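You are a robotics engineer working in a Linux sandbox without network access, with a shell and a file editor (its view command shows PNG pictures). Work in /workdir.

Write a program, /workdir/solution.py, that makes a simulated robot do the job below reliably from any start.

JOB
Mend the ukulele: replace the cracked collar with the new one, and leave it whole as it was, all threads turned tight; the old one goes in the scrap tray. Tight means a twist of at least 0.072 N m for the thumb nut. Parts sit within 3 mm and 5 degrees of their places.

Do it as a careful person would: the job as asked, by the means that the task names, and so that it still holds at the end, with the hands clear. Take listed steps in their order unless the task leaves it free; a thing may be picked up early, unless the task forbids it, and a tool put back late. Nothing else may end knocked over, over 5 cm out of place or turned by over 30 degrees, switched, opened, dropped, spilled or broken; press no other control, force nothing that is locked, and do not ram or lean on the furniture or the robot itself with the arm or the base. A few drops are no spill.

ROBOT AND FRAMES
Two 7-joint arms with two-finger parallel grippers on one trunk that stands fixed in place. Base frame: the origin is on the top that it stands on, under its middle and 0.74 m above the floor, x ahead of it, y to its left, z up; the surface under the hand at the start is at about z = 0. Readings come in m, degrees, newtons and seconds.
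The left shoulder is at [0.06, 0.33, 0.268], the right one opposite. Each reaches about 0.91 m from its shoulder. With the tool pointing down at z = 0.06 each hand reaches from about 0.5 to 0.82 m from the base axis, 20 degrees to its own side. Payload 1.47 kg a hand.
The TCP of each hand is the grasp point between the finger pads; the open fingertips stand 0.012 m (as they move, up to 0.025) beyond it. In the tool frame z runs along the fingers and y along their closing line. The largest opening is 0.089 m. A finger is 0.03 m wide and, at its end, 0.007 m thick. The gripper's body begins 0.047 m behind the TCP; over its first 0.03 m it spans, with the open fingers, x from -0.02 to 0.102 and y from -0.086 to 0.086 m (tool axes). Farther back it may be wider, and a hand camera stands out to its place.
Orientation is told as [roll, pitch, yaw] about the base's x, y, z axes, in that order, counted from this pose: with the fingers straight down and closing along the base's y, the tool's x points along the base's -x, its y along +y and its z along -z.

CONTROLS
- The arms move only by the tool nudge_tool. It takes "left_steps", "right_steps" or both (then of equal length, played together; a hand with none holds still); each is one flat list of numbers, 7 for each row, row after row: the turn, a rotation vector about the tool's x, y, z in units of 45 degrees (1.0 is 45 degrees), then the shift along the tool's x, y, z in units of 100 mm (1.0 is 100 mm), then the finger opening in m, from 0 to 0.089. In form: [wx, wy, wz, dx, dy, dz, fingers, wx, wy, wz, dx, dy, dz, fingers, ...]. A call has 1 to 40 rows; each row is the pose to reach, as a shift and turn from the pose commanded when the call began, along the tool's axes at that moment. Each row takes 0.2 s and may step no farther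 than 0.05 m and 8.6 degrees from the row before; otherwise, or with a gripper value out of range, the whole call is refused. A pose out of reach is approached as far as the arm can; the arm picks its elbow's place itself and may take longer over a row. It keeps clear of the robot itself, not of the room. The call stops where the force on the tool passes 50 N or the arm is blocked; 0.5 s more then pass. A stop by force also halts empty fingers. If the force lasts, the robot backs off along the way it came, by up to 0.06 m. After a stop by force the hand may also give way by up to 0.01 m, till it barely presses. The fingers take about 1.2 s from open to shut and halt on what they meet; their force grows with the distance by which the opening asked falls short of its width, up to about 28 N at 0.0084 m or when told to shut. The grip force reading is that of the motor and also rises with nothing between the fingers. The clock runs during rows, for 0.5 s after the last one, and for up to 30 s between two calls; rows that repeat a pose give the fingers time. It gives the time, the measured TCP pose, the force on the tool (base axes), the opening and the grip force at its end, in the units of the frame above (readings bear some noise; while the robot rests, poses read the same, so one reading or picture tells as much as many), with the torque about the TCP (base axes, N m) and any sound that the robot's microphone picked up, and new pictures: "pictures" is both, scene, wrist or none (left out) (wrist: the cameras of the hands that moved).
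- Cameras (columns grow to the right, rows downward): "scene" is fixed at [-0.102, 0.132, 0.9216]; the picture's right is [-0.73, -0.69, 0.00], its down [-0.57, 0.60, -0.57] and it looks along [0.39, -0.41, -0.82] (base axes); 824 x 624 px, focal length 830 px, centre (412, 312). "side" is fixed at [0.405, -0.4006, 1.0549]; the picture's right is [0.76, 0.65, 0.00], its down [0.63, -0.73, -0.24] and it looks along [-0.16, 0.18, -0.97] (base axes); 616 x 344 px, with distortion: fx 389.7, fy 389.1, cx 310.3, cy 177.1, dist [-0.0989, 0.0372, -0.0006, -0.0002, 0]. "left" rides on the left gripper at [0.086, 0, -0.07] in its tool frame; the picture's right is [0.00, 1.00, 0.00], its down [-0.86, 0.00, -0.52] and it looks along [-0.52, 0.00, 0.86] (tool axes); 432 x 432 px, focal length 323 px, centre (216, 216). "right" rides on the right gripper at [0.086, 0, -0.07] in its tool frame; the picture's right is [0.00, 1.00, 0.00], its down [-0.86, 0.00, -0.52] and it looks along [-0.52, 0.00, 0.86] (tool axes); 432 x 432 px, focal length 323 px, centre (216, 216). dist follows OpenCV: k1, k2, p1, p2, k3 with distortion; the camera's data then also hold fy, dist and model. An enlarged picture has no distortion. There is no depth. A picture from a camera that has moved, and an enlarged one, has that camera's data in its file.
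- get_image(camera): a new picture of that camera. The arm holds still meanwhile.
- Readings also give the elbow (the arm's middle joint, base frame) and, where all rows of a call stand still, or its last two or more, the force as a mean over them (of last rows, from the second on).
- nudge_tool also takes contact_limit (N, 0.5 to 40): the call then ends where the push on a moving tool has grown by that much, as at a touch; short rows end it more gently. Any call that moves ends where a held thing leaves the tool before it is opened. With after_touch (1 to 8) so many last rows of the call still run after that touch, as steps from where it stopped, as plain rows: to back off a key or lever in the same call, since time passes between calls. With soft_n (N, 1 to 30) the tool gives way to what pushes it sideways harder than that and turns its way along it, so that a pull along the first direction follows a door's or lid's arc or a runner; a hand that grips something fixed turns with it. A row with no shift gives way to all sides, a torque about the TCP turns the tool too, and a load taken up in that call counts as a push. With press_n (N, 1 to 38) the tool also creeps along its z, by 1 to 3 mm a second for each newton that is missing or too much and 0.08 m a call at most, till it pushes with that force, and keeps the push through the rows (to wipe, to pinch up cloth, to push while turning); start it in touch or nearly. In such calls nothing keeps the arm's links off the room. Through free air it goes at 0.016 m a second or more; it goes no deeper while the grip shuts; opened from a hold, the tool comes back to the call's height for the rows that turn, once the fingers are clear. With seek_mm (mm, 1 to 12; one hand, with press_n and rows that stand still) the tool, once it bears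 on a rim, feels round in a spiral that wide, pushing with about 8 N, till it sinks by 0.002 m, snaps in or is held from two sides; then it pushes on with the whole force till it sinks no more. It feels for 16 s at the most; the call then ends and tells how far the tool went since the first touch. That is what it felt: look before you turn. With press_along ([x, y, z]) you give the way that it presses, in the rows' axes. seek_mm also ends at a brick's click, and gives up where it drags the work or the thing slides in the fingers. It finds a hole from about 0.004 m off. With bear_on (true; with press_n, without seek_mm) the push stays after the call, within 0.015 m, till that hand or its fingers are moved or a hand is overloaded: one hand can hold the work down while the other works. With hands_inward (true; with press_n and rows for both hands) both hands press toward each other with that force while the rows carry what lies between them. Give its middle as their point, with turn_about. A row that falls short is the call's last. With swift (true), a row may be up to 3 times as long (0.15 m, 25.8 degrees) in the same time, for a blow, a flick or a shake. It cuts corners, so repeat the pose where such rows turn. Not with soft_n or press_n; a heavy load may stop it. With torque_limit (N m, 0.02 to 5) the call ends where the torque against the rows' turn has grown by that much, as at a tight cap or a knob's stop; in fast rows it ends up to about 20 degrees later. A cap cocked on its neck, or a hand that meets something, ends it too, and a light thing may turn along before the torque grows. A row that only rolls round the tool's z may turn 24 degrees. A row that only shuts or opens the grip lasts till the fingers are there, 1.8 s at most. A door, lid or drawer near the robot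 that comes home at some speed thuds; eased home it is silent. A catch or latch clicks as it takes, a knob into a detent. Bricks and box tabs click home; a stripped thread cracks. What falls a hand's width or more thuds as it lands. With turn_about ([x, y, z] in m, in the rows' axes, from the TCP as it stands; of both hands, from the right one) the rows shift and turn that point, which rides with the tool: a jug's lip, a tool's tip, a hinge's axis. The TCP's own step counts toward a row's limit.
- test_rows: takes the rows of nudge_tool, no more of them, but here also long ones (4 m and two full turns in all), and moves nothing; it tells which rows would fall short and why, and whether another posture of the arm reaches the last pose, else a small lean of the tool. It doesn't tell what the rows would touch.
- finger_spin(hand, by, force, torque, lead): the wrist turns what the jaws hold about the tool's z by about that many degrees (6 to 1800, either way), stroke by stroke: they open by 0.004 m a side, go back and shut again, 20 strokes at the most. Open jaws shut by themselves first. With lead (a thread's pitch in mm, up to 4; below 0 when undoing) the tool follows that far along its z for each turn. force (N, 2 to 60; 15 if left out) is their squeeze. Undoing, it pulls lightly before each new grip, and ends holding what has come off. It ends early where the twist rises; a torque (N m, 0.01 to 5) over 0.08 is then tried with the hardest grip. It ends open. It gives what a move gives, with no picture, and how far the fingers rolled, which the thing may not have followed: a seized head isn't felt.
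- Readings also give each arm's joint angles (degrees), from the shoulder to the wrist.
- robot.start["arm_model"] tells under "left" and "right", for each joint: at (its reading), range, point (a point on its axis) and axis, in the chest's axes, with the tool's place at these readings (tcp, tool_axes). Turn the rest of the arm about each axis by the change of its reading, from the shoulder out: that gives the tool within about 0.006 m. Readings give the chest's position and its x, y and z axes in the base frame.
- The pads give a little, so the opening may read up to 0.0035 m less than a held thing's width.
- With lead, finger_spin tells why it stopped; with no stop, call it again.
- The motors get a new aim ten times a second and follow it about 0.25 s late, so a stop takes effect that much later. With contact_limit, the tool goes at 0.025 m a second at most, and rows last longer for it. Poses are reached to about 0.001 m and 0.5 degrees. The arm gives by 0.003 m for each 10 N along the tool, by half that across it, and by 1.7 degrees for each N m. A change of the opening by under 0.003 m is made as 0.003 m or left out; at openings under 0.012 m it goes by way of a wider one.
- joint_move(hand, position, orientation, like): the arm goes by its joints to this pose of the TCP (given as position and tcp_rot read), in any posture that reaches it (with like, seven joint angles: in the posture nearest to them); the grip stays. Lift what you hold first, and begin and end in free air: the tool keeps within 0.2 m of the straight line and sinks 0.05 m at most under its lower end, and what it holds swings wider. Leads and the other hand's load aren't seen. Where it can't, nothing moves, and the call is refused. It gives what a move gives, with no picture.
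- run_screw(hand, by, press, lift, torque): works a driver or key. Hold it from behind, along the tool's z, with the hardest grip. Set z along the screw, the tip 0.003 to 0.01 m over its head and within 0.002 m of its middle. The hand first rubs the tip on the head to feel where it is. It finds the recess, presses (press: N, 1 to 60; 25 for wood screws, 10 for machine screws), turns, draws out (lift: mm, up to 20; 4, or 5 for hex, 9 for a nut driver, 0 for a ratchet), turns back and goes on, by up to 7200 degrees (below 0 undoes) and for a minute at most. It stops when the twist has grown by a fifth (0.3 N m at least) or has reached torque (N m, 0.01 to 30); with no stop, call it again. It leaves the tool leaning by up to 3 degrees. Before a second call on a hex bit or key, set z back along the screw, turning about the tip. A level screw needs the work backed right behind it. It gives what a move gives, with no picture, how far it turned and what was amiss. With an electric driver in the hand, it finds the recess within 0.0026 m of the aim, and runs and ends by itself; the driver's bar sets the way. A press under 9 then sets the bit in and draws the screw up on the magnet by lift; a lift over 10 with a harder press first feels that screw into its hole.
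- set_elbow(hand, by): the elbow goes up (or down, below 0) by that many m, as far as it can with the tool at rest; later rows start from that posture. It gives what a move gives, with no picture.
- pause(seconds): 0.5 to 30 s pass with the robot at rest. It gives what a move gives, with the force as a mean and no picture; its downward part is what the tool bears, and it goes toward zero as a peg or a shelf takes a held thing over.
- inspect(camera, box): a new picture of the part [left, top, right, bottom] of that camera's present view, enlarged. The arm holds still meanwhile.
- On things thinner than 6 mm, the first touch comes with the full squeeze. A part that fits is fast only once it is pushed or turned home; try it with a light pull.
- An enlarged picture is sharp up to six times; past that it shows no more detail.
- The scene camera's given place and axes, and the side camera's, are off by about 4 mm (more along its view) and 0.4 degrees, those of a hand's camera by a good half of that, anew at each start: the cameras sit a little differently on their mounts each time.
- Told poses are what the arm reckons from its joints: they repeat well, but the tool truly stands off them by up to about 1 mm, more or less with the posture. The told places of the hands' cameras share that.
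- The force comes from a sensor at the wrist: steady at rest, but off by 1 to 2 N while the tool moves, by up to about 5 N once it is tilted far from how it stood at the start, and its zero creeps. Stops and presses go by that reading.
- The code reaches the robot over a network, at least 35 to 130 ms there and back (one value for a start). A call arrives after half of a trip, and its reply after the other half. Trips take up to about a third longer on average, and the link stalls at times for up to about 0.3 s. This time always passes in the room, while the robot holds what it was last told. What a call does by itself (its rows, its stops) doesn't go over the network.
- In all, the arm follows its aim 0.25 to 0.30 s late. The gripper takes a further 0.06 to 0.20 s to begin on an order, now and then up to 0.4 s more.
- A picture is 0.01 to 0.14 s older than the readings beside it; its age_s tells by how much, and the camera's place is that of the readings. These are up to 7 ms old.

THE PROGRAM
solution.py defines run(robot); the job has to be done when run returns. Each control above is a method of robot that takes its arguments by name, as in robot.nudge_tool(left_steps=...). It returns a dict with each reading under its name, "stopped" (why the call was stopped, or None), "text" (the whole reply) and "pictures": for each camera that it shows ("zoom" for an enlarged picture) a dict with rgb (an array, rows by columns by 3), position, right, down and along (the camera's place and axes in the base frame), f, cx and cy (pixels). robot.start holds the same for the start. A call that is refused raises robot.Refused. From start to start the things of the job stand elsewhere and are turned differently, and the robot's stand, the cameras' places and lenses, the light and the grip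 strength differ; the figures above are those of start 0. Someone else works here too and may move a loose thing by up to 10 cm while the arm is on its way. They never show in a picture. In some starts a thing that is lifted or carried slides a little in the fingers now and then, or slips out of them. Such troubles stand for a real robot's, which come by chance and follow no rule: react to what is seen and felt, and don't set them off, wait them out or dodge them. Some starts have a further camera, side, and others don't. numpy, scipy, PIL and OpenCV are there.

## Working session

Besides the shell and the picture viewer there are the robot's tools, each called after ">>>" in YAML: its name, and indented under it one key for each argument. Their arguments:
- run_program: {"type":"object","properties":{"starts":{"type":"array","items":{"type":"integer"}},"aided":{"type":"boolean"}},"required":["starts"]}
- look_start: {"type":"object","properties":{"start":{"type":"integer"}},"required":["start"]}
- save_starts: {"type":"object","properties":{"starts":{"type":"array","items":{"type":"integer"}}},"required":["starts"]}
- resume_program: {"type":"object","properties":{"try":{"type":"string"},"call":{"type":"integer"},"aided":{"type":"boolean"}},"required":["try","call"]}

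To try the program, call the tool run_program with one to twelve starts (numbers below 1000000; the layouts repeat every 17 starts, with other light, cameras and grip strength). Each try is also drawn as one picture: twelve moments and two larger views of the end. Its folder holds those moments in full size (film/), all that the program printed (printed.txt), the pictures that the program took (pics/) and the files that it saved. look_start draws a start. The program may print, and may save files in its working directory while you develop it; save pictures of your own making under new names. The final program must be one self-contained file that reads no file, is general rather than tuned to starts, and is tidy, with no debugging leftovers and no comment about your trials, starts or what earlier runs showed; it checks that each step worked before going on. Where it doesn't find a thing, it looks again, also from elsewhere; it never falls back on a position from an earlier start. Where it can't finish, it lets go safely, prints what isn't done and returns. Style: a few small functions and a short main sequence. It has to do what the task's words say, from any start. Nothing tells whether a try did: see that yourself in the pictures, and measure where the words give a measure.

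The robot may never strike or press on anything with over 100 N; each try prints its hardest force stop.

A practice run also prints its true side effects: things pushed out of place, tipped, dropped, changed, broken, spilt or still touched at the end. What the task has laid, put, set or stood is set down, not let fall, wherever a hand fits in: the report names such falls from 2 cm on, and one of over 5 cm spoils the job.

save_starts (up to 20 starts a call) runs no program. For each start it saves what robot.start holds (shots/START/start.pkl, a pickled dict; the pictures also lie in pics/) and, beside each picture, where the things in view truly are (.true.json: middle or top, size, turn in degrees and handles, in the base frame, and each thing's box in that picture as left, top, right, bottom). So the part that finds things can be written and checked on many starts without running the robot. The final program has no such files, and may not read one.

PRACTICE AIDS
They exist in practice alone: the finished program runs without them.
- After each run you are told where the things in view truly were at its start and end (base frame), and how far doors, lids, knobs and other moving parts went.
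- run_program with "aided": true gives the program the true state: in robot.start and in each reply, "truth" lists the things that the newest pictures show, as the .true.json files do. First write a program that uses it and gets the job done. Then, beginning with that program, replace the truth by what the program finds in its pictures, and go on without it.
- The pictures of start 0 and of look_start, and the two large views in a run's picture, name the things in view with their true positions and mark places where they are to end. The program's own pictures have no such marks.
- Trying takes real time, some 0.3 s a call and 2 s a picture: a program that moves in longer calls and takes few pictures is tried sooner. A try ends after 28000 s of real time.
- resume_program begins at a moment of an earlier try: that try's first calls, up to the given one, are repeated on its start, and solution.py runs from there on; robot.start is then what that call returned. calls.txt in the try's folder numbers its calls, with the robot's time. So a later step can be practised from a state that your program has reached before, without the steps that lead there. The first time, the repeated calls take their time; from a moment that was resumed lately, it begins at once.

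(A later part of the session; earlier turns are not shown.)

View /workdir/view/scenes0.png

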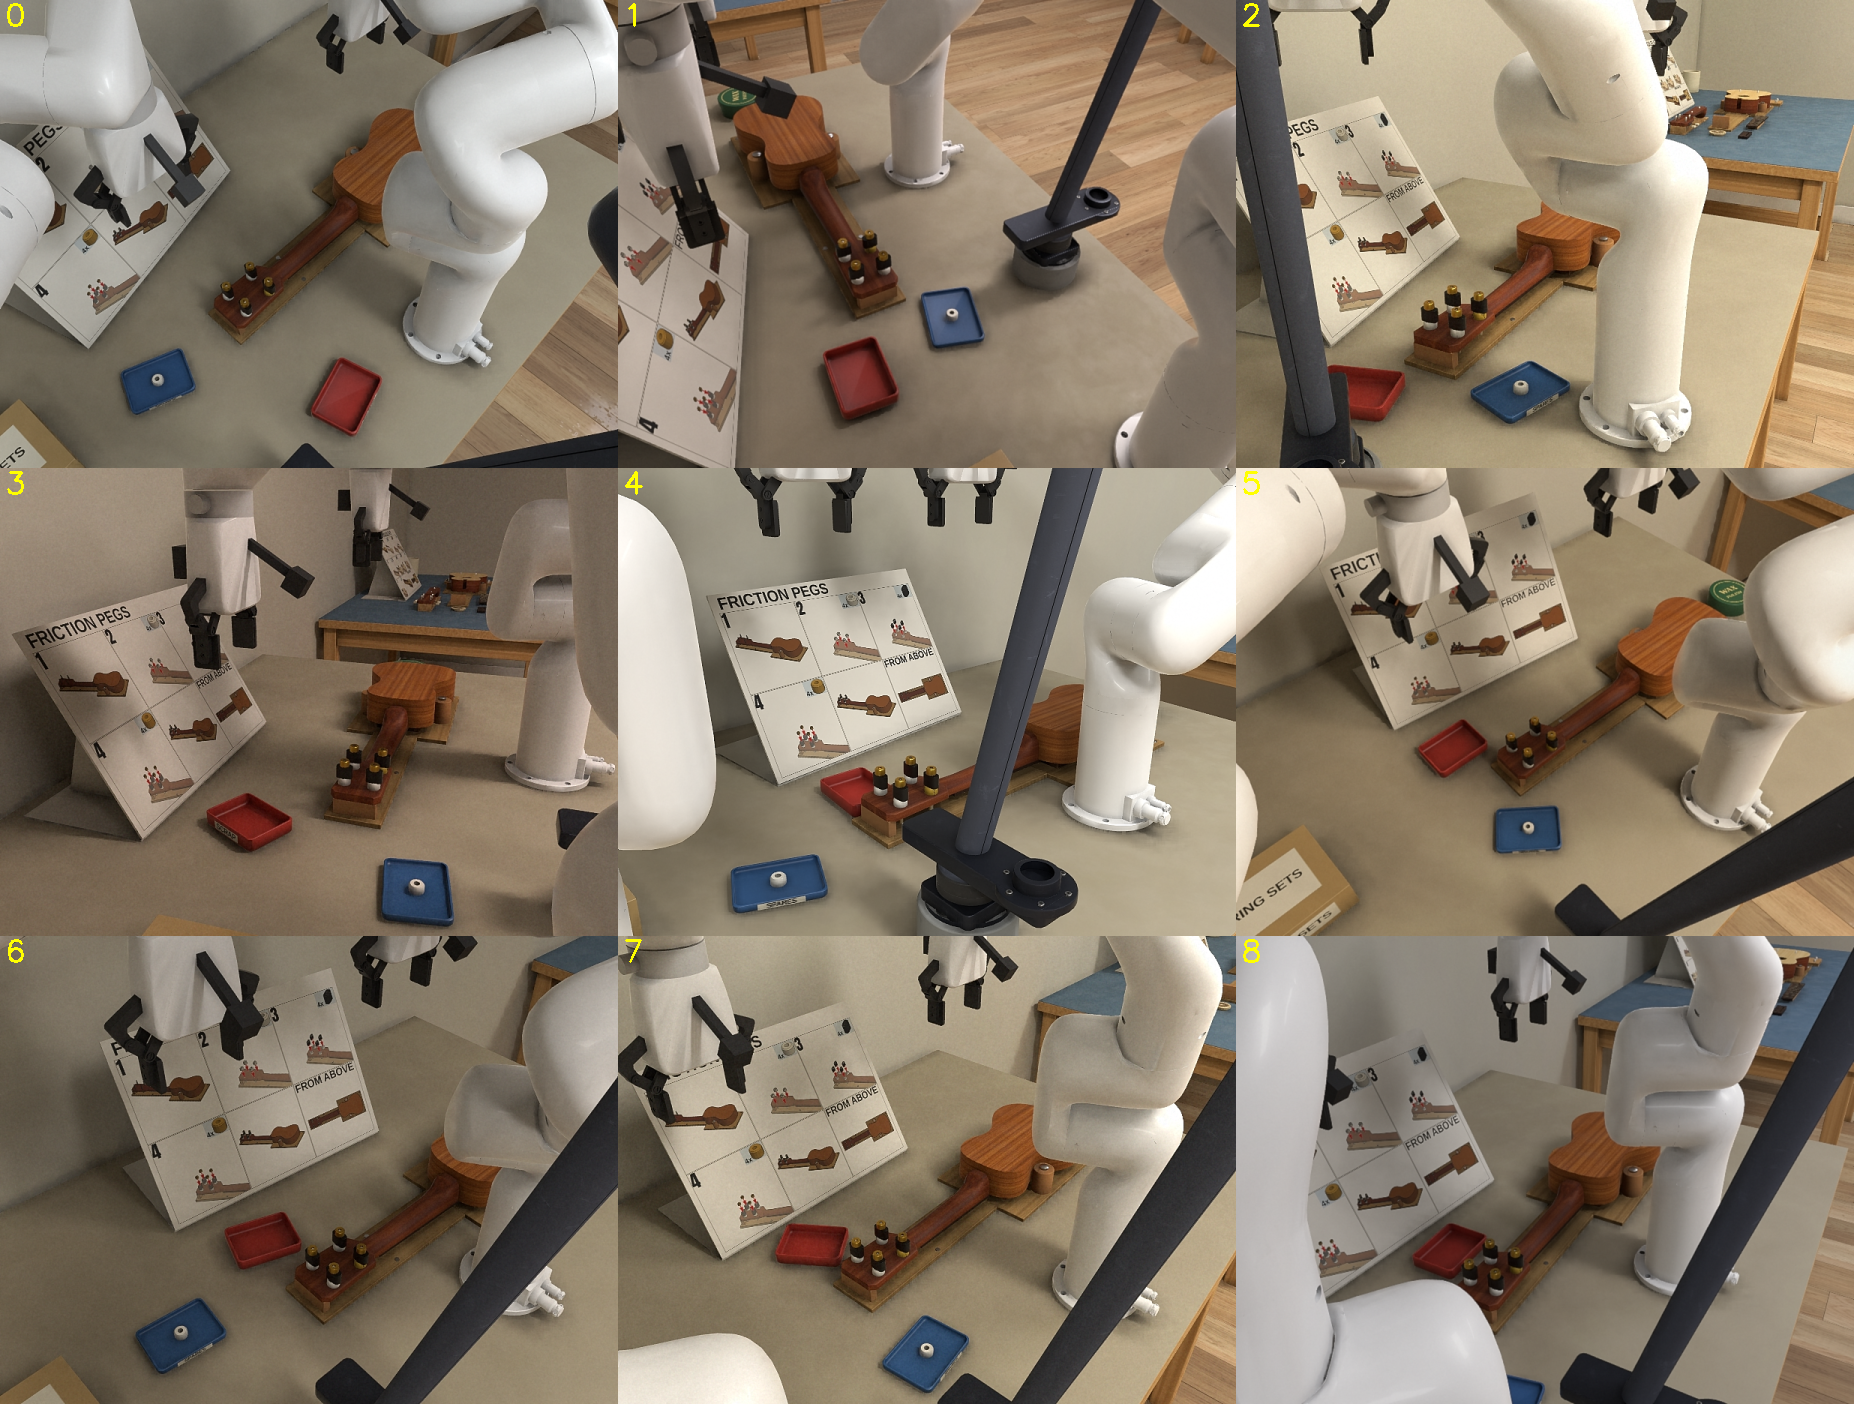

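View /workdir/view/scenes1.png

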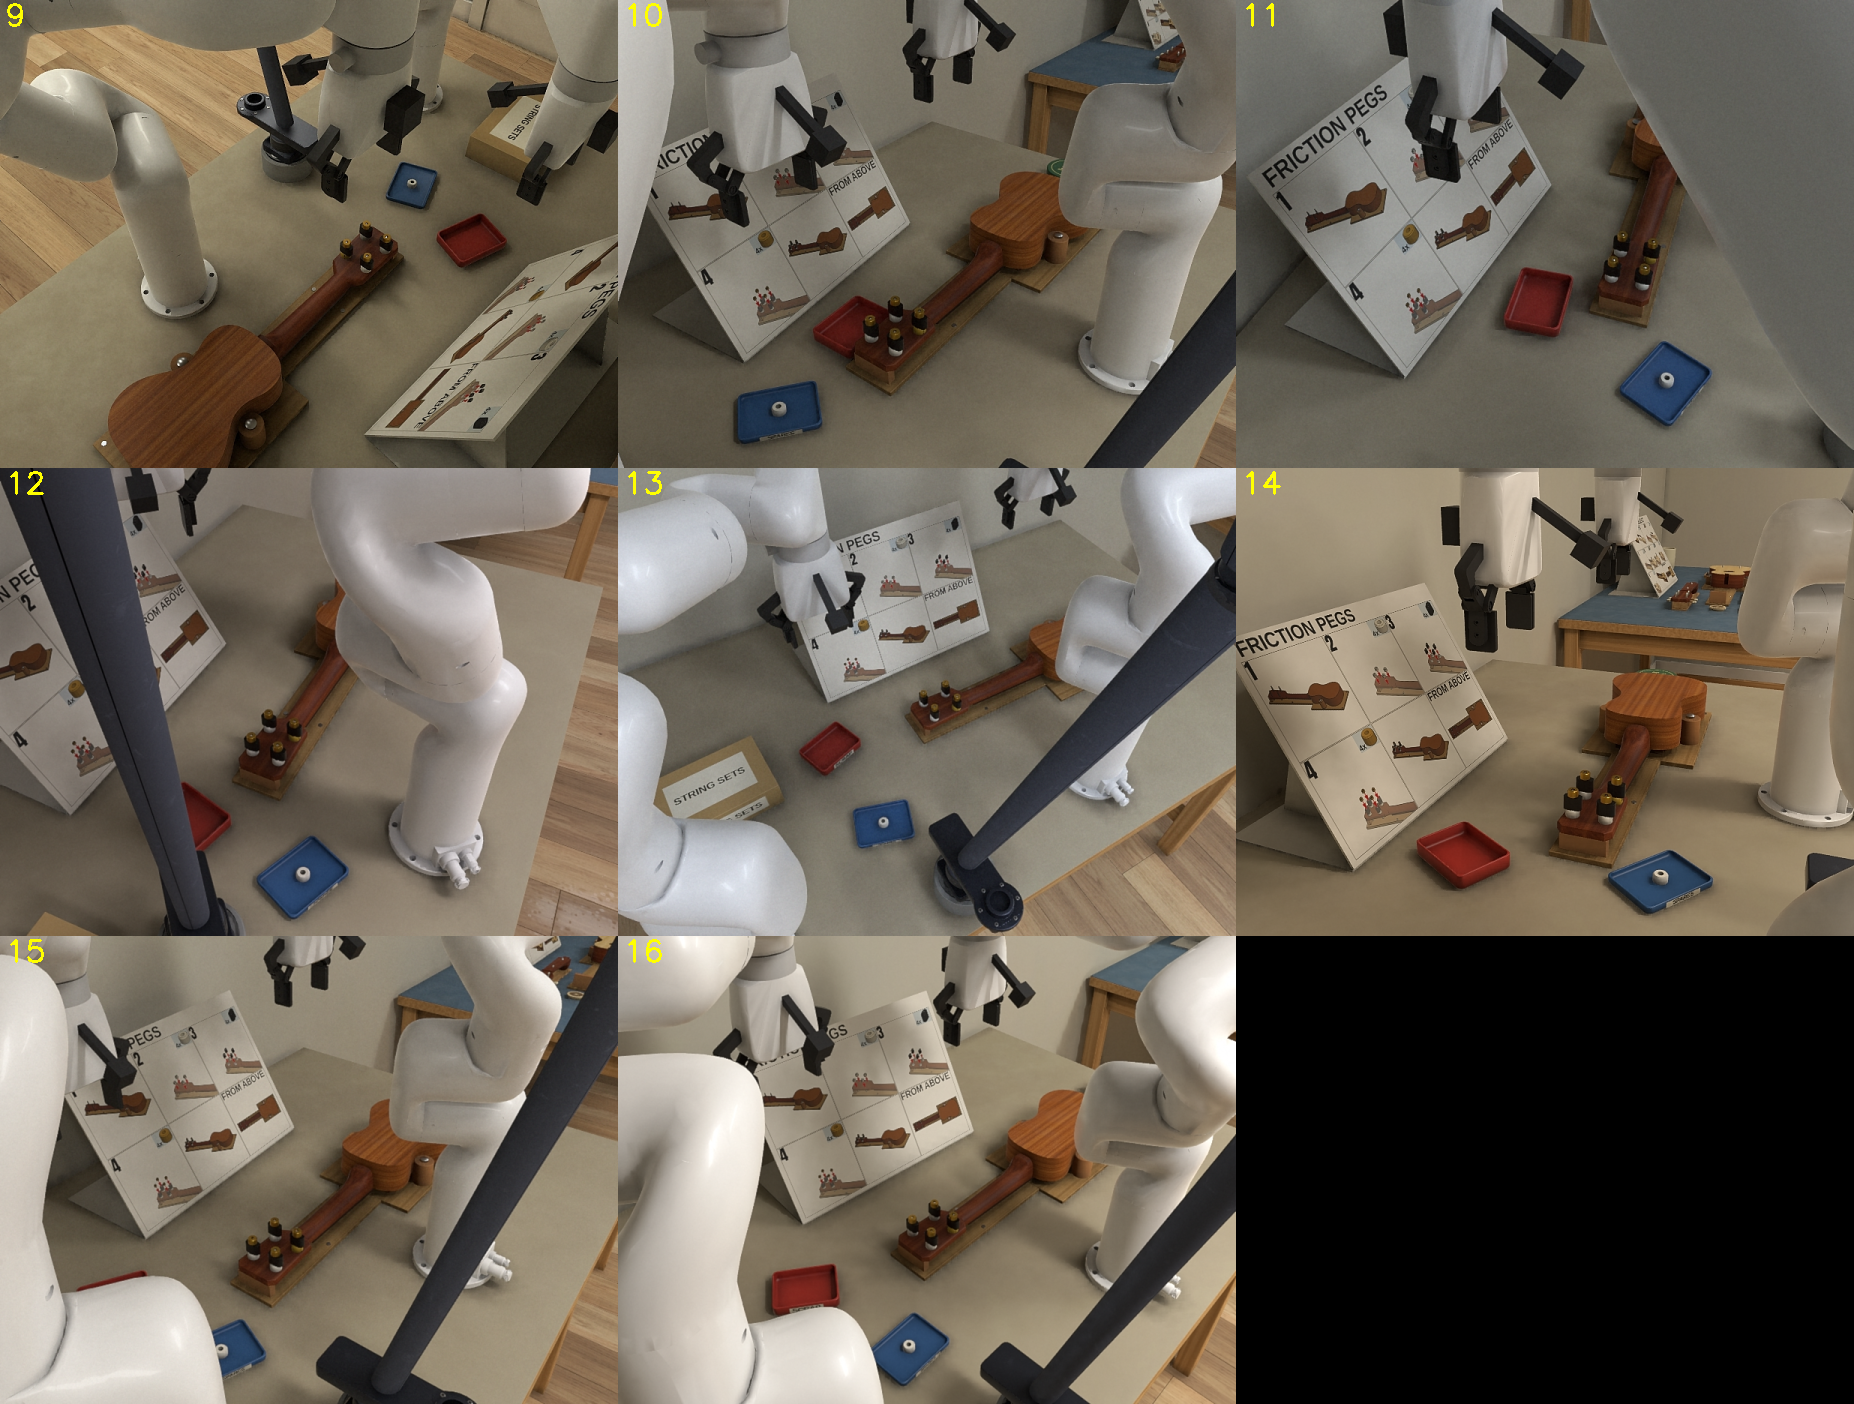

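```bash
cd /workdir; cat > summ.py <<'E'
import json,pickle,glob,sys
for i in (map(int,sys.argv[1:])):
    d=pickle.load(open(f'shots/{i}/start.pkl','rb'))
    th={}
    for f in glob.glob(f'shots/{i}/pics/*.true.json'):
        for t in json.load(open(f))['things']:
            p=t.get('centre',t.get('top'))
            th[(t['name'],tuple(p))]=t
    print('==',i,list(d['pictures']),'L',d['left_position'],d['left_tcp_rot'],'R',d['right_position'],d['right_tcp_rot'], 'cam',d['pictures']['scene']['position'])
    seen=set()
    for (n,p),t in sorted(th.items()):
        if n in('peg button','thumb nut') and n in seen: continue
        if n=='collar' and p[2]>0.03:
            if 'c' in seen: continue
            seen.add('c')
        seen.add(n)
        print('   ',n,p,t['size'],t['yaw'],t.get('foot_top_z',''))
E
python3 summ.py 0 1 2 3 4 5 6 7 8 9 10 11 12 13 14 15 16
```

```text
== 0 ['scene', 'right', 'left', 'side'] L [0.3842, -0.074, 0.3125] [0.0, 0.0, 0.0] R [0.4085, -0.4939, 0.273] [0.0, 0.0, -0.1] cam [-0.102   0.132   0.9216]
    blue tray (0.323, 0.044, 0.005) [0.1, 0.075, 0.01] -112.0 [0.0, 0.01]
    collar (0.294, -0.12, 0.047) [0.018, 0.018, 0.01] -90.0 [0.042, 0.052]
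    collar (0.323, 0.044, 0.009) [0.018, 0.018, 0.01] -112.0 [0.004, 0.014]
    cracked collar (0.294, -0.171, 0.047) [0.018, 0.018, 0.01] -90.0 [0.042, 0.052]
    koa scrap (0.094, -0.136, 0.004) [0.092, 0.067] -75.0 
    leaflet (0.593, -0.091, 0.133) [0.42, 0.193, 0.265] -75.0 [0.0, 0.265]
    peg button (0.294, -0.171, 0.06) [0.012, 0.023, 0.017] -90.0 [0.052, 0.069]
    thumb nut (0.294, -0.171, 0.073) [0.014, 0.014, 0.009] -90.0 [0.069, 0.078]
== 1 ['scene', 'right', 'left', 'side'] L [0.4622, 0.0185, 0.3187] [0.0, 0.0, 0.0] R [0.3875, -0.3674, 0.296] [0.0, 0.0, 0.0] cam [0.4623 0.484  0.6515]
    collar (0.181, 0.025, 0.009) [0.018, 0.018, 0.01] -107.0 [0.004, 0.014]
    collar (0.244, -0.07, 0.047) [0.018, 0.018, 0.01] -90.0 [0.042, 0.052]
    cracked collar (0.244, -0.121, 0.047) [0.018, 0.018, 0.01] -90.0 [0.042, 0.052]
    koa scrap (0.338, 0.062, 0.004) [0.092, 0.067] -94.0 
    leaflet (0.55, -0.109, 0.133) [0.42, 0.193, 0.265] -107.0 [0.0, 0.265]
    peg button (0.244, -0.121, 0.06) [0.012, 0.023, 0.017] -90.0 [0.052, 0.069]
    scrap tray (0.338, 0.062, 0.01) [0.1, 0.075, 0.02] -94.0 [0.0, 0.02]
    thumb nut (0.244, -0.121, 0.073) [0.014, 0.014, 0.009] -90.0 [0.069, 0.078]
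== 2 ['scene', 'right', 'left', 'side'] L [0.3186, -0.035, 0.3792] [0.0, 0.0, 0.0] R [0.3371, -0.4287, 0.3494] [-0.2, -0.1, 0.0] cam [-0.4898 -0.0474  0.4509]
    collar (0.133, -0.217, 0.009) [0.018, 0.018, 0.01] -64.0 [0.004, 0.014]
    collar (0.222, -0.16, 0.047) [0.018, 0.018, 0.01] -45.0 [0.042, 0.052]
    cracked collar (0.258, -0.196, 0.047) [0.018, 0.018, 0.01] -45.0 [0.042, 0.052]
    koa scrap (0.182, -0.029, 0.004) [0.092, 0.067] 62.0 
    leaflet (0.536, -0.045, 0.133) [0.42, 0.193, 0.265] -35.0 [0.0, 0.265]
    peg button (0.222, -0.16, 0.06) [0.012, 0.023, 0.017] -45.0 [0.052, 0.069]
    scrap tray (0.182, -0.029, 0.01) [0.1, 0.075, 0.02] 62.0 [0.0, 0.02]
    thumb nut (0.222, -0.16, 0.073) [0.014, 0.014, 0.009] -45.0 [0.069, 0.078]
== 3 ['scene', 'right', 'left', 'side'] L [0.4619, -0.0321, 0.2497] [0.1, -0.3, -0.2] R [0.4023, -0.4982, 0.312] [-0.2, 0.1, 0.1] cam [0.1485 0.5598 0.4201]
    collar (0.21, 0.028, 0.009) [0.018, 0.018, 0.01] -80.0 [0.004, 0.014]
    collar (0.294, -0.12, 0.047) [0.018, 0.018, 0.01] -90.0 [0.042, 0.052]
    cracked collar (0.294, -0.171, 0.047) [0.018, 0.018, 0.01] -90.0 [0.042, 0.052]
    koa scrap (0.444, -0.035, 0.004) [0.092, 0.067] 153.0 
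    leaflet (0.659, -0.167, 0.133) [0.42, 0.193, 0.265] -89.0 [0.0, 0.265]
    peg button (0.294, -0.171, 0.06) [0.012, 0.023, 0.017] -90.0 [0.052, 0.069]
    scrap tray (0.444, -0.035, 0.01) [0.1, 0.075, 0.02] 153.0 [0.0, 0.02]
    thumb nut (0.294, -0.171, 0.073) [0.014, 0.014, 0.009] -90.0 [0.069, 0.078]
== 4 ['scene', 'right', 'left', 'side'] L [0.3186, -0.0325, 0.3792] [0.0, 0.0, 0.0] R [0.3451, -0.308, 0.3773] [0.0, 0.0, 0.0] cam [-0.3578  0.3649  0.4335]
    collar (0.194, -0.07, 0.047) [0.018, 0.018, 0.01] -90.0 [0.042, 0.052]
    collar (0.196, 0.102, 0.009) [0.018, 0.018, 0.01] -113.0 [0.004, 0.014]
    cracked collar (0.194, -0.121, 0.047) [0.018, 0.018, 0.01] -90.0 [0.042, 0.052]
    koa scrap (0.309, -0.085, 0.004) [0.092, 0.067] -4.0 
    leaflet (0.53, -0.21, 0.133) [0.42, 0.193, 0.265] -84.0 [0.0, 0.265]
    peg button (0.194, -0.121, 0.06) [0.012, 0.023, 0.017] -90.0 [0.052, 0.069]
    scrap tray (0.309, -0.085, 0.01) [0.1, 0.075, 0.02] -4.0 [0.0, 0.02]
    thumb nut (0.194, -0.121, 0.073) [0.014, 0.014, 0.009] -90.0 [0.069, 0.078]
== 5 ['scene', 'right', 'left', 'side'] L [0.3875, -0.0557, 0.3314] [0.0, 0.0, 0.0] R [0.3706, -0.3858, 0.3514] [0.0, 0.0, 0.0] cam [-0.12    0.2073  0.7829]
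    collar (0.22, -0.056, 0.009) [0.018, 0.018, 0.01] -128.0 [0.004, 0.014]
    collar (0.294, -0.12, 0.047) [0.018, 0.018, 0.01] -90.0 [0.042, 0.052]
    cracked collar (0.294, -0.171, 0.047) [0.018, 0.018, 0.01] -90.0 [0.042, 0.052]
    koa scrap (0.424, -0.058, 0.004) [0.092, 0.067] 91.0 
    leaflet (0.607, -0.222, 0.133) [0.42, 0.193, 0.265] -96.0 [0.0, 0.265]
    peg button (0.294, -0.171, 0.06) [0.012, 0.023, 0.017] -90.0 [0.052, 0.069]
    scrap tray (0.424, -0.058, 0.01) [0.1, 0.075, 0.02] 91.0 [0.0, 0.02]
    thumb nut (0.294, -0.171, 0.073) [0.014, 0.014, 0.009] -90.0 [0.069, 0.078]
== 6 ['scene', 'right', 'left', 'side'] L [0.3191, -0.0275, 0.3665] [0.1, -0.1, 0.0] R [0.336, -0.3632, 0.3427] [0.0, 0.0, 0.0] cam [-0.1994  0.269   0.7183]
    collar (0.194, -0.12, 0.047) [0.018, 0.018, 0.01] -90.0 [0.042, 0.052]
    collar (0.287, 0.066, 0.009) [0.018, 0.018, 0.01] -95.0 [0.004, 0.014]
    cracked collar (0.194, -0.171, 0.047) [0.018, 0.018, 0.01] -90.0 [0.042, 0.052]
    koa scrap (0.344, -0.117, 0.004) [0.092, 0.067] 71.0 
    leaflet (0.532, -0.248, 0.133) [0.42, 0.193, 0.265] -95.0 [0.0, 0.265]
    peg button (0.194, -0.171, 0.06) [0.012, 0.023, 0.017] -90.0 [0.052, 0.069]
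    scrap tray (0.344, -0.117, 0.01) [0.1, 0.075, 0.02] 71.0 [0.0, 0.02]
    thumb nut (0.194, -0.171, 0.073) [0.014, 0.014, 0.009] -90.0 [0.069, 0.078]
== 7 ['scene', 'right', 'left', 'side'] L [0.4625, -0.007, 0.3084] [0.0, -0.1, 0.0] R [0.4385, -0.4675, 0.2951] [0.0, 0.0, 0.0] cam [-0.1583  0.3178  0.6482]
    collar (0.173, -0.08, 0.009) [0.018, 0.018, 0.01] -84.0 [0.004, 0.014]
    collar (0.294, -0.12, 0.047) [0.018, 0.018, 0.01] -90.0 [0.042, 0.052]
    cracked collar (0.294, -0.171, 0.047) [0.018, 0.018, 0.01] -90.0 [0.042, 0.052]
    koa scrap (0.437, -0.121, 0.004) [0.092, 0.067] 35.0 
    leaflet (0.615, -0.225, 0.133) [0.42, 0.193, 0.265] -91.0 [0.0, 0.265]
    peg button (0.294, -0.171, 0.06) [0.012, 0.023, 0.017] -90.0 [0.052, 0.069]
    scrap tray (0.437, -0.121, 0.01) [0.1, 0.075, 0.02] 35.0 [0.0, 0.02]
    thumb nut (0.294, -0.171, 0.073) [0.014, 0.014, 0.009] -90.0 [0.069, 0.078]
== 8 ['scene', 'right', 'left', 'side'] L [0.4625, -0.0231, 0.2713] [0.0, 0.0, 0.0] R [0.4019, -0.4705, 0.2828] [0.0, 0.0, 0.1] cam [-0.129   0.4191  0.6321]
    collar (0.15, 0.015, 0.009) [0.018, 0.018, 0.01] -77.0 [0.004, 0.014]
    collar (0.244, -0.12, 0.047) [0.018, 0.018, 0.01] -90.0 [0.042, 0.052]
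    cracked collar (0.244, -0.171, 0.047) [0.018, 0.018, 0.01] -90.0 [0.042, 0.052]
    koa scrap (0.377, -0.194, 0.004) [0.092, 0.067] 90.0 
    leaflet (0.551, -0.207, 0.133) [0.42, 0.193, 0.265] -96.0 [0.0, 0.265]
    peg button (0.244, -0.171, 0.06) [0.012, 0.023, 0.017] -90.0 [0.052, 0.069]
    scrap tray (0.377, -0.194, 0.01) [0.1, 0.075, 0.02] 90.0 [0.0, 0.02]
    thumb nut (0.244, -0.171, 0.073) [0.014, 0.014, 0.009] -90.0 [0.069, 0.078]
== 9 ['scene', 'right', 'left', 'side'] L [0.4621, 0.0217, 0.274] [0.0, 0.0, 0.0] R [0.3271, -0.2149, 0.3788] [0.0, 0.0, 0.0] cam [ 0.6224 -0.6354  0.8919]
    collar (0.215, 0.111, 0.009) [0.018, 0.018, 0.01] -70.0 [0.004, 0.014]
    collar (0.244, -0.07, 0.047) [0.018, 0.018, 0.01] -90.0 [0.042, 0.052]
    cracked collar (0.244, -0.121, 0.047) [0.018, 0.018, 0.01] -90.0 [0.042, 0.052]
    koa scrap (0.372, 0.068, 0.004) [0.092, 0.067] -110.0 
    leaflet (0.557, -0.123, 0.133) [0.42, 0.193, 0.265] -93.0 [0.0, 0.265]
    peg button (0.244, -0.121, 0.06) [0.012, 0.023, 0.017] -90.0 [0.052, 0.069]
    scrap tray (0.372, 0.068, 0.01) [0.1, 0.075, 0.02] -110.0 [0.0, 0.02]
    thumb nut (0.244, -0.121, 0.073) [0.014, 0.014, 0.009] -90.0 [0.069, 0.078]
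== 10 ['scene', 'right', 'left', 'side'] L [0.3897, -0.0374, 0.2827] [0.0, -0.1, -0.2] R [0.4157, -0.3887, 0.3031] [0.0, 0.0, 0.1] cam [-0.0875  0.3255  0.6155]
    blue tray (0.368, 0.02, 0.005) [0.1, 0.075, 0.01] -128.0 [0.0, 0.01]
    collar (0.294, -0.12, 0.047) [0.018, 0.018, 0.01] -90.0 [0.042, 0.052]
    collar (0.368, 0.02, 0.009) [0.018, 0.018, 0.01] -128.0 [0.004, 0.014]
    cracked collar (0.294, -0.171, 0.047) [0.018, 0.018, 0.01] -90.0 [0.042, 0.052]
    koa scrap (0.398, -0.149, 0.004) [0.092, 0.067] 91.0 
    peg button (0.294, -0.171, 0.06) [0.012, 0.023, 0.017] -90.0 [0.052, 0.069]
    scrap tray (0.398, -0.149, 0.01) [0.1, 0.075, 0.02] 91.0 [0.0, 0.02]
    thumb nut (0.294, -0.171, 0.073) [0.014, 0.014, 0.009] -90.0 [0.069, 0.078]
== 11 ['scene', 'right', 'left', 'side'] L [0.4625, 0.0207, 0.3315] [-0.1, 0.0, 0.1] R [0.3944, -0.5052, 0.3201] [0.0, 0.0, 0.0] cam [0.2297 0.4678 0.6671]
    collar (0.235, -0.008, 0.009) [0.018, 0.018, 0.01] -112.0 [0.004, 0.014]
    collar (0.294, -0.12, 0.047) [0.018, 0.018, 0.01] -90.0 [0.042, 0.052]
    cracked collar (0.294, -0.171, 0.047) [0.018, 0.018, 0.01] -90.0 [0.042, 0.052]
    koa scrap (0.423, -0.076, 0.004) [0.092, 0.067] 95.0 
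    leaflet (0.609, -0.13, 0.133) [0.42, 0.193, 0.265] -97.0 [0.0, 0.265]
    peg button (0.294, -0.171, 0.06) [0.012, 0.023, 0.017] -90.0 [0.052, 0.069]
    scrap tray (0.423, -0.076, 0.01) [0.1, 0.075, 0.02] 95.0 [0.0, 0.02]
    thumb nut (0.294, -0.171, 0.073) [0.014, 0.014, 0.009] -90.0 [0.069, 0.078]
== 12 ['scene', 'right', 'left', 'side'] L [0.317, -0.046, 0.3788] [0.0, 0.0, 0.0] R [0.3766, -0.443, 0.3174] [-0.1, 0.0, 0.0] cam [-0.342  -0.0115  0.726 ]
    collar (0.059, -0.14, 0.009) [0.018, 0.018, 0.01] -67.0 [0.004, 0.014]
    collar (0.222, -0.16, 0.047) [0.018, 0.018, 0.01] -45.0 [0.042, 0.052]
    cracked collar (0.258, -0.196, 0.047) [0.018, 0.018, 0.01] -45.0 [0.042, 0.052]
    koa scrap (0.191, -0.019, 0.004) [0.092, 0.067] 31.0 
    leaflet (0.473, 0.055, 0.133) [0.42, 0.193, 0.265] -45.0 [0.0, 0.265]
    peg button (0.222, -0.16, 0.06) [0.012, 0.023, 0.017] -45.0 [0.052, 0.069]
    scrap tray (0.191, -0.019, 0.01) [0.1, 0.075, 0.02] 31.0 [0.0, 0.02]
    thumb nut (0.222, -0.16, 0.073) [0.014, 0.014, 0.009] -45.0 [0.069, 0.078]
== 13 ['scene', 'right', 'left', 'side'] L [0.3894, 0.042, 0.277] [0.0, -0.1, 0.0] R [0.4834, -0.449, 0.2854] [0.0, 0.0, 0.0] cam [-0.2542  0.2173  0.8537]
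    collar (0.161, 0.063, 0.009) [0.018, 0.018, 0.01] -108.0 [0.004, 0.014]
    collar (0.294, -0.12, 0.047) [0.018, 0.018, 0.01] -90.0 [0.042, 0.052]
    cracked collar (0.294, -0.171, 0.047) [0.018, 0.018, 0.01] -90.0 [0.042, 0.052]
    koa scrap (0.354, 0.079, 0.004) [0.092, 0.067] -72.0 
    leaflet (0.569, -0.171, 0.133) [0.42, 0.193, 0.265] -89.0 [0.0, 0.265]
    peg button (0.294, -0.171, 0.06) [0.012, 0.023, 0.017] -90.0 [0.052, 0.069]
    scrap tray (0.354, 0.079, 0.01) [0.1, 0.075, 0.02] -72.0 [0.0, 0.02]
    thumb nut (0.294, -0.171, 0.073) [0.014, 0.014, 0.009] -90.0 [0.069, 0.078]
== 14 ['scene', 'right', 'left', 'side'] L [0.3898, -0.038, 0.2936] [0.1, 0.0, 0.0] R [0.3922, -0.5065, 0.2836] [0.0, 0.1, 0.0] cam [0.1304 0.5409 0.4457]
    blue tray (0.217, -0.077, 0.005) [0.1, 0.075, 0.01] -128.0 [0.0, 0.01]
    collar (0.217, -0.077, 0.009) [0.018, 0.018, 0.01] -128.0 [0.004, 0.014]
    collar (0.294, -0.12, 0.047) [0.018, 0.018, 0.01] -90.0 [0.042, 0.052]
    cracked collar (0.294, -0.171, 0.047) [0.018, 0.018, 0.01] -90.0 [0.042, 0.052]
    koa scrap (0.449, -0.04, 0.004) [0.092, 0.067] -30.0 
    peg button (0.294, -0.171, 0.06) [0.012, 0.023, 0.017] -90.0 [0.052, 0.069]
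    scrap tray (0.449, -0.04, 0.01) [0.1, 0.075, 0.02] -30.0 [0.0, 0.02]
    thumb nut (0.294, -0.171, 0.073) [0.014, 0.014, 0.009] -90.0 [0.069, 0.078]
== 15 ['scene', 'right', 'left', 'side'] L [0.4619, -0.0088, 0.2748] [0.1, 0.1, -0.1] R [0.4094, -0.4079, 0.3385] [-0.2, 0.0, 0.1] cam [-0.1839  0.3961  0.6749]
    collar (0.227, 0.018, 0.009) [0.018, 0.018, 0.01] -113.0 [0.004, 0.014]
    collar (0.244, -0.12, 0.047) [0.018, 0.018, 0.01] -90.0 [0.042, 0.052]
    cracked collar (0.244, -0.171, 0.047) [0.018, 0.018, 0.01] -90.0 [0.042, 0.052]
    koa scrap (0.409, 0.04, 0.004) [0.092, 0.067] -121.0 
    leaflet (0.586, -0.287, 0.133) [0.42, 0.193, 0.265] -88.0 [0.0, 0.265]
    peg button (0.244, -0.171, 0.06) [0.012, 0.023, 0.017] -90.0 [0.052, 0.069]
    scrap tray (0.409, 0.04, 0.01) [0.1, 0.075, 0.02] -121.0 [0.0, 0.02]
    thumb nut (0.244, -0.171, 0.073) [0.014, 0.014, 0.009] -90.0 [0.069, 0.078]
== 16 ['scene', 'right', 'left', 'side'] L [0.463, -0.0063, 0.3301] [0.0, 0.0, 0.0] R [0.4136, -0.3378, 0.3053] [0.0, 0.0, 0.0] cam [-0.1739  0.3582  0.7459]
    collar (0.202, 0.02, 0.009) [0.018, 0.018, 0.01] -88.0 [0.004, 0.014]
    collar (0.294, -0.12, 0.047) [0.018, 0.018, 0.01] -90.0 [0.042, 0.052]
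    cracked collar (0.294, -0.171, 0.047) [0.018, 0.018, 0.01] -90.0 [0.042, 0.052]
    koa scrap (0.39, 0.06, 0.004) [0.092, 0.067] -125.0 
    leaflet (0.596, -0.243, 0.133) [0.42, 0.193, 0.265] -94.0 [0.0, 0.265]
    peg button (0.294, -0.171, 0.06) [0.012, 0.023, 0.017] -90.0 [0.052, 0.069]
    scrap tray (0.39, 0.06, 0.01) [0.1, 0.075, 0.02] -125.0 [0.0, 0.02]
    thumb nut (0.294, -0.171, 0.073) [0.014, 0.014, 0.009] -90.0 [0.069, 0.078]
```

```bash
cd /workdir; cat > lib0.py <<'E'
import numpy as np, cv2
from scipy.spatial.transform import Rotation as Rot
DOWN = np.diag([-1.0, 1.0, -1.0])
def rot(yaw=0, pitch=0, roll=0):
    return Rot.from_euler('z', yaw, degrees=True).as_matrix() @ Rot.from_euler('xy', [roll, pitch], degrees=True).as_matrix() @ DOWN
class Arm:
    def __init__(s, robot, side):
        s.r, s.side = robot, side
        s.take(robot.start); s.grip = min(0.089, s.gap + 0.0003)
    def take(s, d):
        s.d = d
        s.p = np.array(d[s.side + '_position'])
        s.R = Rot.from_euler('xyz', d[s.side + '_tcp_rot'], degrees=True).as_matrix() @ DOWN
        s.gap = d[s.side + '_finger_gap']
        return d
    def rows(s, p, R, grip, step=0.04, turn=8.0, hold=0):
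        dp = s.R.T @ (np.array(p) - s.p)
        w = Rot.from_matrix(s.R.T @ R).as_rotvec(degrees=True)
        n = int(max(1, np.ceil(np.linalg.norm(dp) / step), np.ceil(np.linalg.norm(w) / turn)))
        out = []
        for k in list(range(1, n + 1)) + [n] * hold:
            out += [*(w * k / n / 45), *(dp * k / n / 0.1), grip]
        return [float(v) for v in out]
    def go(s, p=None, R=None, grip=None, step=0.04, turn=8.0, hold=0, **kw):
        p = s.p if p is None else p
        R = s.R if R is None else R
        if grip is not None: s.grip = grip
        return s.take(s.r.nudge_tool(**{s.side + '_steps': s.rows(p, R, s.grip, step, turn, hold)}, **kw))
def project(c, P):
    d = np.asarray(P, float) - c['position']
    z = d @ c['along']
    return np.stack([c['cx'] + c['f'] * (d @ c['right']) / z, c['cy'] + c['f'] * (d @ c['down']) / z], -1)
def zoom(robot, cam, c, P, half):
    u, v = project(c, P)
    return robot.inspect(camera=cam, box=[int(u - half), int(v - half), int(u + half), int(v + half)])
E
cat > ex1.py <<'E'
def run(robot):
    L = Arm(robot, 'left'); Rr = Arm(robot, 'right')
    print(robot.start.keys())
    T = {t['name']: t for t in robot.start['truth']} if isinstance(robot.start['truth'], list) else None
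    print(str(robot.start['truth'])[:600])
    d = robot.inspect(camera='scene', box=[110, 130, 470, 430]); print(d['text']); print({k: v for k, v in d['pictures']['zoom'].items() if k != 'rgb'}, d['pictures']['zoom']['rgb'].shape)
    c = np.array([0.194, -0.121, 0.047])
    d = robot.inspect(camera='scene', box=[320, 370, 440, 470])
    Rr.go([0.35, -0.45, 0.35])
    for yaw, pitch, back in [(0, 0, 0.05), (-60, 0, 0.05), (-90, -20, 0.06), (-150, -20, 0.06), (30, -20, 0.06)]:
        R = rot(yaw, pitch)
        L.go([L.p[0], L.p[1], 0.2], grip=0.05)
        d = L.go(c - R[:, 2] * 0.13 + R[:, 0] * -0.01, R)
        d = L.go(c - R[:, 2] * (back + 0.02) + R[:, 0] * -0.01, R, pictures='wrist')
        print(d['text'])
        d = zoom(robot, 'left', d['pictures']['left'], c + [0, 0, 0.012], 60)
        print({k: v for k, v in d['pictures']['zoom'].items() if k != 'rgb'}, d['pictures']['zoom']['rgb'].shape)
E
cat lib0.py ex1.py > solution.py
```

```text
(no output)
```

>>> run_program:
  starts: [4]
  aided: true

```text
start 4: the program ran to its end; ended at 26 s after 23 calls; force stops 0; side effects: none; picture: runs/002_start4/film.png
truly, at the start (base frame, m): collar middle [0.196, 0.102, 0.009], turned -113.0 degrees; peg button middle [0.194, -0.121, 0.06], turned -90.0 degrees; collar middle [0.236, -0.121, 0.047], turned -90.0 degrees; peg button middle [0.236, -0.121, 0.06], turned -90.0 degrees; collar middle [0.194, -0.07, 0.047], turned -90.0 degrees; peg button middle [0.194, -0.07, 0.06], turned -90.0 degrees; collar middle [0.236, -0.07, 0.047], turned -90.0 degrees; peg button middle [0.236, -0.07, 0.06], turned -90.0 degrees; thumb nut middle [0.194, -0.121, 0.073], turned -90.0 degrees; thumb nut middle [0.236, -0.121, 0.073],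 turned -90.0 degrees; thumb nut middle [0.194, -0.07, 0.073], turned -90.0 degrees; thumb nut middle [0.236, -0.07, 0.073], turned -90.0 degrees; cracked collar middle [0.194, -0.121, 0.047], turned -90.0 degrees; koa scrap top [0.309, -0.085, 0.004], turned -4.0 degrees; leaflet middle [0.53, -0.21, 0.133], turned -84.0 degrees; scrap tray middle [0.309, -0.085, 0.01], turned -4.0 degrees
truly, at the end (base frame, m): collar middle [0.196, 0.102, 0.009], turned -113.0 degrees; peg button middle [0.194, -0.121, 0.06], turned -90.0 degrees; collar middle [0.236, -0.121, 0.047], turned -90.0 degrees; peg button middle [0.236, -0.121, 0.06], turned -90.0 degrees; collar middle [0.194, -0.07, 0.047], turned -90.0 degrees; peg button middle [0.194, -0.07, 0.06], turned -90.0 degrees; collar middle [0.236, -0.07, 0.047], turned -90.0 degrees; peg button middle [0.236, -0.07, 0.06], turned -90.0 degrees; thumb nut middle [0.194, -0.121, 0.073], turned -90.0 degrees; thumb nut middle [0.236, -0.121, 0.073], turned -90.0 degrees; thumb nut middle [0.194, -0.07, 0.073], turned -90.0 degrees; thumb nut middle [0.236, -0.07, 0.073], turned -90.0 degrees; cracked collar middle [0.194, -0.121, 0.047], turned -90.0 degrees; koa scrap top [0.309, -0.085, 0.004], turned -4.0 degrees; scrap tray middle [0.309, -0.085, 0.01], turned -4.0 degrees; blue tray middle [0.196, 0.102, 0.005], turned -113.0 degrees
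axes: [[1.0, 0.0, 0.0], [0.0, 1.0, 0.0], [0.0, 0.0, 1.0]]
{'position': array([0.1934, 0.0014, 0.1609]), 'right': array([ 1.    , -0.0018,  0.0011]), 'down': array([-0.002 , -0.6274,  0.7787]), 'along': array([-7.000e-04, -7.787e-01, -6.274e-01]), 'f': 1163.5, 'cx': 212.4, 'cy': 234.0, 'age_s': 0.022} (432, 432, 3)
time_s: 19.8
left_position: [0.2065, -0.1033, 0.1881]
left_tcp_rot: [-0.1, -19.9, -114.3]
left_force: [0.4, 0.1, 0.4]
left_wrist_torque: [-0.03, 0.04, -0.02]
left_finger_gap: 0.05
left_grip_force: 0.0
left_joint angles: [-8.6, 105.2, 117.2, 130.3, -86.0, 100.5, -175.4]
left_elbow: [0.3529, 0.3269, 0.2151]
left hand out of reach, approached as far as the arm can: row 1 (row 1: joint 7 at its end (1 is at the shoulder); short by 0.012 m and 7.0 degrees)
right_position: [0.3499, -0.4503, 0.3501]
right_tcp_rot: [0.0, 0.0, 0.0]
right_force: [-0.5, 0.0, 0.0]
right_wrist_torque: [0.0, -0.07, 0.0]
right_finger_gap: 0.0887
right_grip_force: 0.1
right_joint angles: [59.5, -60.5, -43.6, 122.1, -38.6, 105.8, -157.9]
right_elbow: [-0.0289, -0.552, 0.445]
left joints allow a turn about the tool's z of: [0.0, -350.0]
chest position: [0.0, -0.0001, 0.268]
chest axes: [[1.0, 0.0, 0.0], [0.0, 1.0, 0.0], [0.0, 0.0, 1.0]]
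{'position': array([ 0.249 , -0.008 ,  0.2245]), 'right': array([ 0.9113, -0.4119, -0.0015]), 'down': array([-0.2579, -0.5734,  0.7776]), 'along': array([-0.3211, -0.7082, -0.6288]), 'f': 1163.5, 'cx': 237.6, 'cy': 504.0, 'age_s': 0.037} (432, 432, 3)
time_s: 26.2
left_position: [0.1776, -0.1295, 0.1254]
left_tcp_rot: [0.0, -19.9, 30.0]
left_force: [-0.2, 0.5, -0.1]
left_wrist_torque: [-0.02, -0.02, -0.01]
left_finger_gap: 0.05
left_grip_force: 0.0
left_joint angles: [17.9, 76.4, 98.4, 111.1, -81.3, 111.4, -21.1]
left_elbow: [0.3132, 0.1939, 0.344]
right_position: [0.3499, -0.4502, 0.3501]
right_tcp_rot: [0.0, 0.0, 0.0]
right_force: [-0.4, 0.0, 0.0]
right_wrist_torque: [-0.01, -0.06, 0.0]
right_finger_gap: 0.0887
right_grip_force: 0.2
right_joint angles: [59.5, -60.5, -43.6, 122.1, -38.6, 105.8, -157.9]
right_elbow: [-0.0289, -0.552, 0.445]
left joints allow a turn about the tool's z of: [150.0, -200.0]
chest position: [0.0, -0.0001, 0.268]
chest axes: [[1.0, 0.0, 0.0], [0.0, 1.0, 0.0], [0.0, 0.0, 1.0]]
{'position': array([ 0.086 , -0.1817,  0.1617]), 'right': array([-0.499 ,  0.8666,  0.0014]), 'down': array([0.5449, 0.3124, 0.7781]), 'along': array([ 0.6739,  0.3891, -0.628 ]), 'f': 1163.5, 'cx': 223.2, 'cy': 237.6, 'age_s': 0.028} (432, 432, 3)
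```

```bash
cd /workdir; ls runs/002_start4 runs/002_start4/pics; head -c 2500 runs/002_start4/printed.txt; cat runs/002_start4/calls.txt | cut -c1-200
cat > mont.py <<'E'
import sys,cv2,numpy as np
out=sys.argv[1]; cols=int(sys.argv[2]); size=int(sys.argv[3]); fs=sys.argv[4:]
ims=[]
for f in fs:
    im=cv2.imread(f); s=size/max(im.shape[:2]); im=cv2.resize(im,None,fx=s,fy=s,interpolation=cv2.INTER_AREA if s<1 else cv2.INTER_CUBIC)
    c=np.zeros((size,size,3),np.uint8); c[:im.shape[0],:im.shape[1]]=im[:size,:size]
    cv2.putText(c,'/'.join(f.split('/')[-3::2])[-30:],(3,14),0,0.45,(0,255,255),1); ims.append(c)
while len(ims)%cols: ims.append(np.zeros_like(ims[0]))
cv2.imwrite(out,np.vstack([np.hstack(ims[i:i+cols]) for i in range(0,len(ims),cols)]))
E
python3 mont.py view/m.png 4 432 $(ls runs/002_start4/pics/*.png | grep -v 000_)
```

```text
runs/002_start4:
calls.txt
film
film.png
pics
printed.txt
solution.py

runs/002_start4/pics:
000_left.json
000_left.png
000_right.json
000_right.png
000_scene.json
000_scene.png
000_side.json
000_side.png
001_zoom.json
001_zoom.png
002_zoom.json
002_zoom.png
006_left.json
006_left.png
008_zoom.json
008_zoom.png
011_left.json
011_left.png
012_zoom.json
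012_zoom.png
016_left.json
016_left.png
017_zoom.json
017_zoom.png
021_left.json
021_left.png
022_zoom.json
022_zoom.png
026_left.json
026_left.png
027_zoom.json
027_zoom.png
dict_keys(['stopped', 'text', 'time_s', 'left_position', 'left_tcp_rot', 'left_force', 'left_wrist_torque', 'left_finger_gap', 'left_grip_force', 'left_joint angles', 'left_elbow', 'right_position', 'right_tcp_rot', 'right_force', 'right_wrist_torque', 'right_finger_gap', 'right_grip_force', 'right_joint angles', 'right_elbow', 'chest position', 'chest axes', 'truth', 'pictures', 'arm_model'])
[{'name': 'collar', 'centre': [0.196, 0.102, 0.009], 'size': [0.018, 0.018, 0.01], 'yaw': -113.0, 'tilt': 0, 'foot_top_z': [0.004, 0.014]}, {'name': 'peg button', 'centre': [0.194, -0.121, 0.06], 'size': [0.012, 0.023, 0.017], 'yaw': -90.0, 'tilt': 0, 'foot_top_z': [0.052, 0.069]}, {'name': 'collar', 'centre': [0.236, -0.121, 0.047], 'size': [0.018, 0.018, 0.01], 'yaw': -90.0, 'tilt': 0, 'foot_top_z': [0.042, 0.052]}, {'name': 'peg button', 'centre': [0.236, -0.121, 0.06], 'size': [0.012, 0.023, 0.017], 'yaw': -90.0, 'tilt': 0, 'foot_top_z': [0.052, 0.069]}, {'name': 'collar', 'centre': [0.194
2.08 times; it has an f, cx and cy of its own
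{'position': array([-0.3578,  0.3649,  0.4335]), 'right': array([-0.6535, -0.7569,  0.    ]), 'down': array([-0.2538,  0.2191, -0.9421]), 'along': array([ 0.7131, -0.6156, -0.3353]), 'f': 1734.6, 'cx': 665.8, 'cy': 378.6, 'age_s': 0.038} (624, 824, 3)
time_s: 5.9
left_position: [0.204, -0.1212, 0.1175]
left_tcp_rot: [0.1, 0.0, -0.1]
left_force: [-0.8, 0.3, -0.8]
left_wrist_torque: [-0.05, -0.11, 0.0]
left_finger_gap: 0.05
left_grip_force: 0.1
left_joint angles: [51.5, 9.9, 21.3, 125.1, -5.0, 45.8, -104.1]
left_elbow: [0.1071, 0.2411, 0.5478]
right_position: [0.3499, -0.4503, 0.3501]
right_tcp_rot: [0.0, 0.0, 0.0]
right_force: [-0.4, 0.2, 0.0]
right_wrist_torque: [-0.03, -0.07, -0.01]
right_finger_gap: 0.0887
right_grip_force: 0.1
right_joint angles: [59.5, -60.5, -43.6, 122.1, -38.6, 105.8, -157.9]
right_elbow: [-0.0289, -0.552, 0.445]
left joints allow a turn about the tool's z of: [70.0, -280.0]
chest position: [0.0, -0.0001, 0.268]
chest axes: [[1.0, 0.0, 0.0], [0.0, 1.0, 0.0], [0.0, 0.0, 1.0]]
{'position': array([ 0.1179, -0.121 ,  0.1869]), 'right': array([1.2e-03, 1.0e+00, 6.0e-04]), 'down': array([ 0.8558, -0.0013,  0.5174]), 'along': array([ 5.174e-01, -1.000e-04, -8.558e-01]), 'f': 1163.5, 'cx': 216.0, 'cy': 226.8, 'age_s': 0.02} (432, 432, 3)
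time_s: 10.5
left_position: [0.1984, -0.1298, 0.1167]
left_tcp_rot: [0.0, 0.2, -59.8]
left_force: [0.0, 0.4, 0.2]
left_wrist_torque: [-0.06, 0.0, 0.0]
left_finger_gap: 0.05
left_grip_1 0.1 s inspect
2 0.3 s inspect
3 1.7 s nudge_tool
4 3.4 s nudge_tool
5 4.8 s nudge_tool
6 5.9 s nudge_tool
7 6.0 s inspect
8 7.2 s nudge_tool
9 9.5 s nudge_tool
10 10.5 s nudge_tool
11 10.6 s inspect
12 11.8 s nudge_tool
13 15.2 s nudge_tool
14 16.3 s nudge_tool
15 16.4 s inspect
16 17.4 s nudge_tool
17 18.9 s nudge_tool
18 19.8 s nudge_tool
19 19.9 s inspect
20 20.7 s nudge_tool
21 25.2 s nudge_tool
22 26.2 s nudge_tool
23 26.3 s inspect
```

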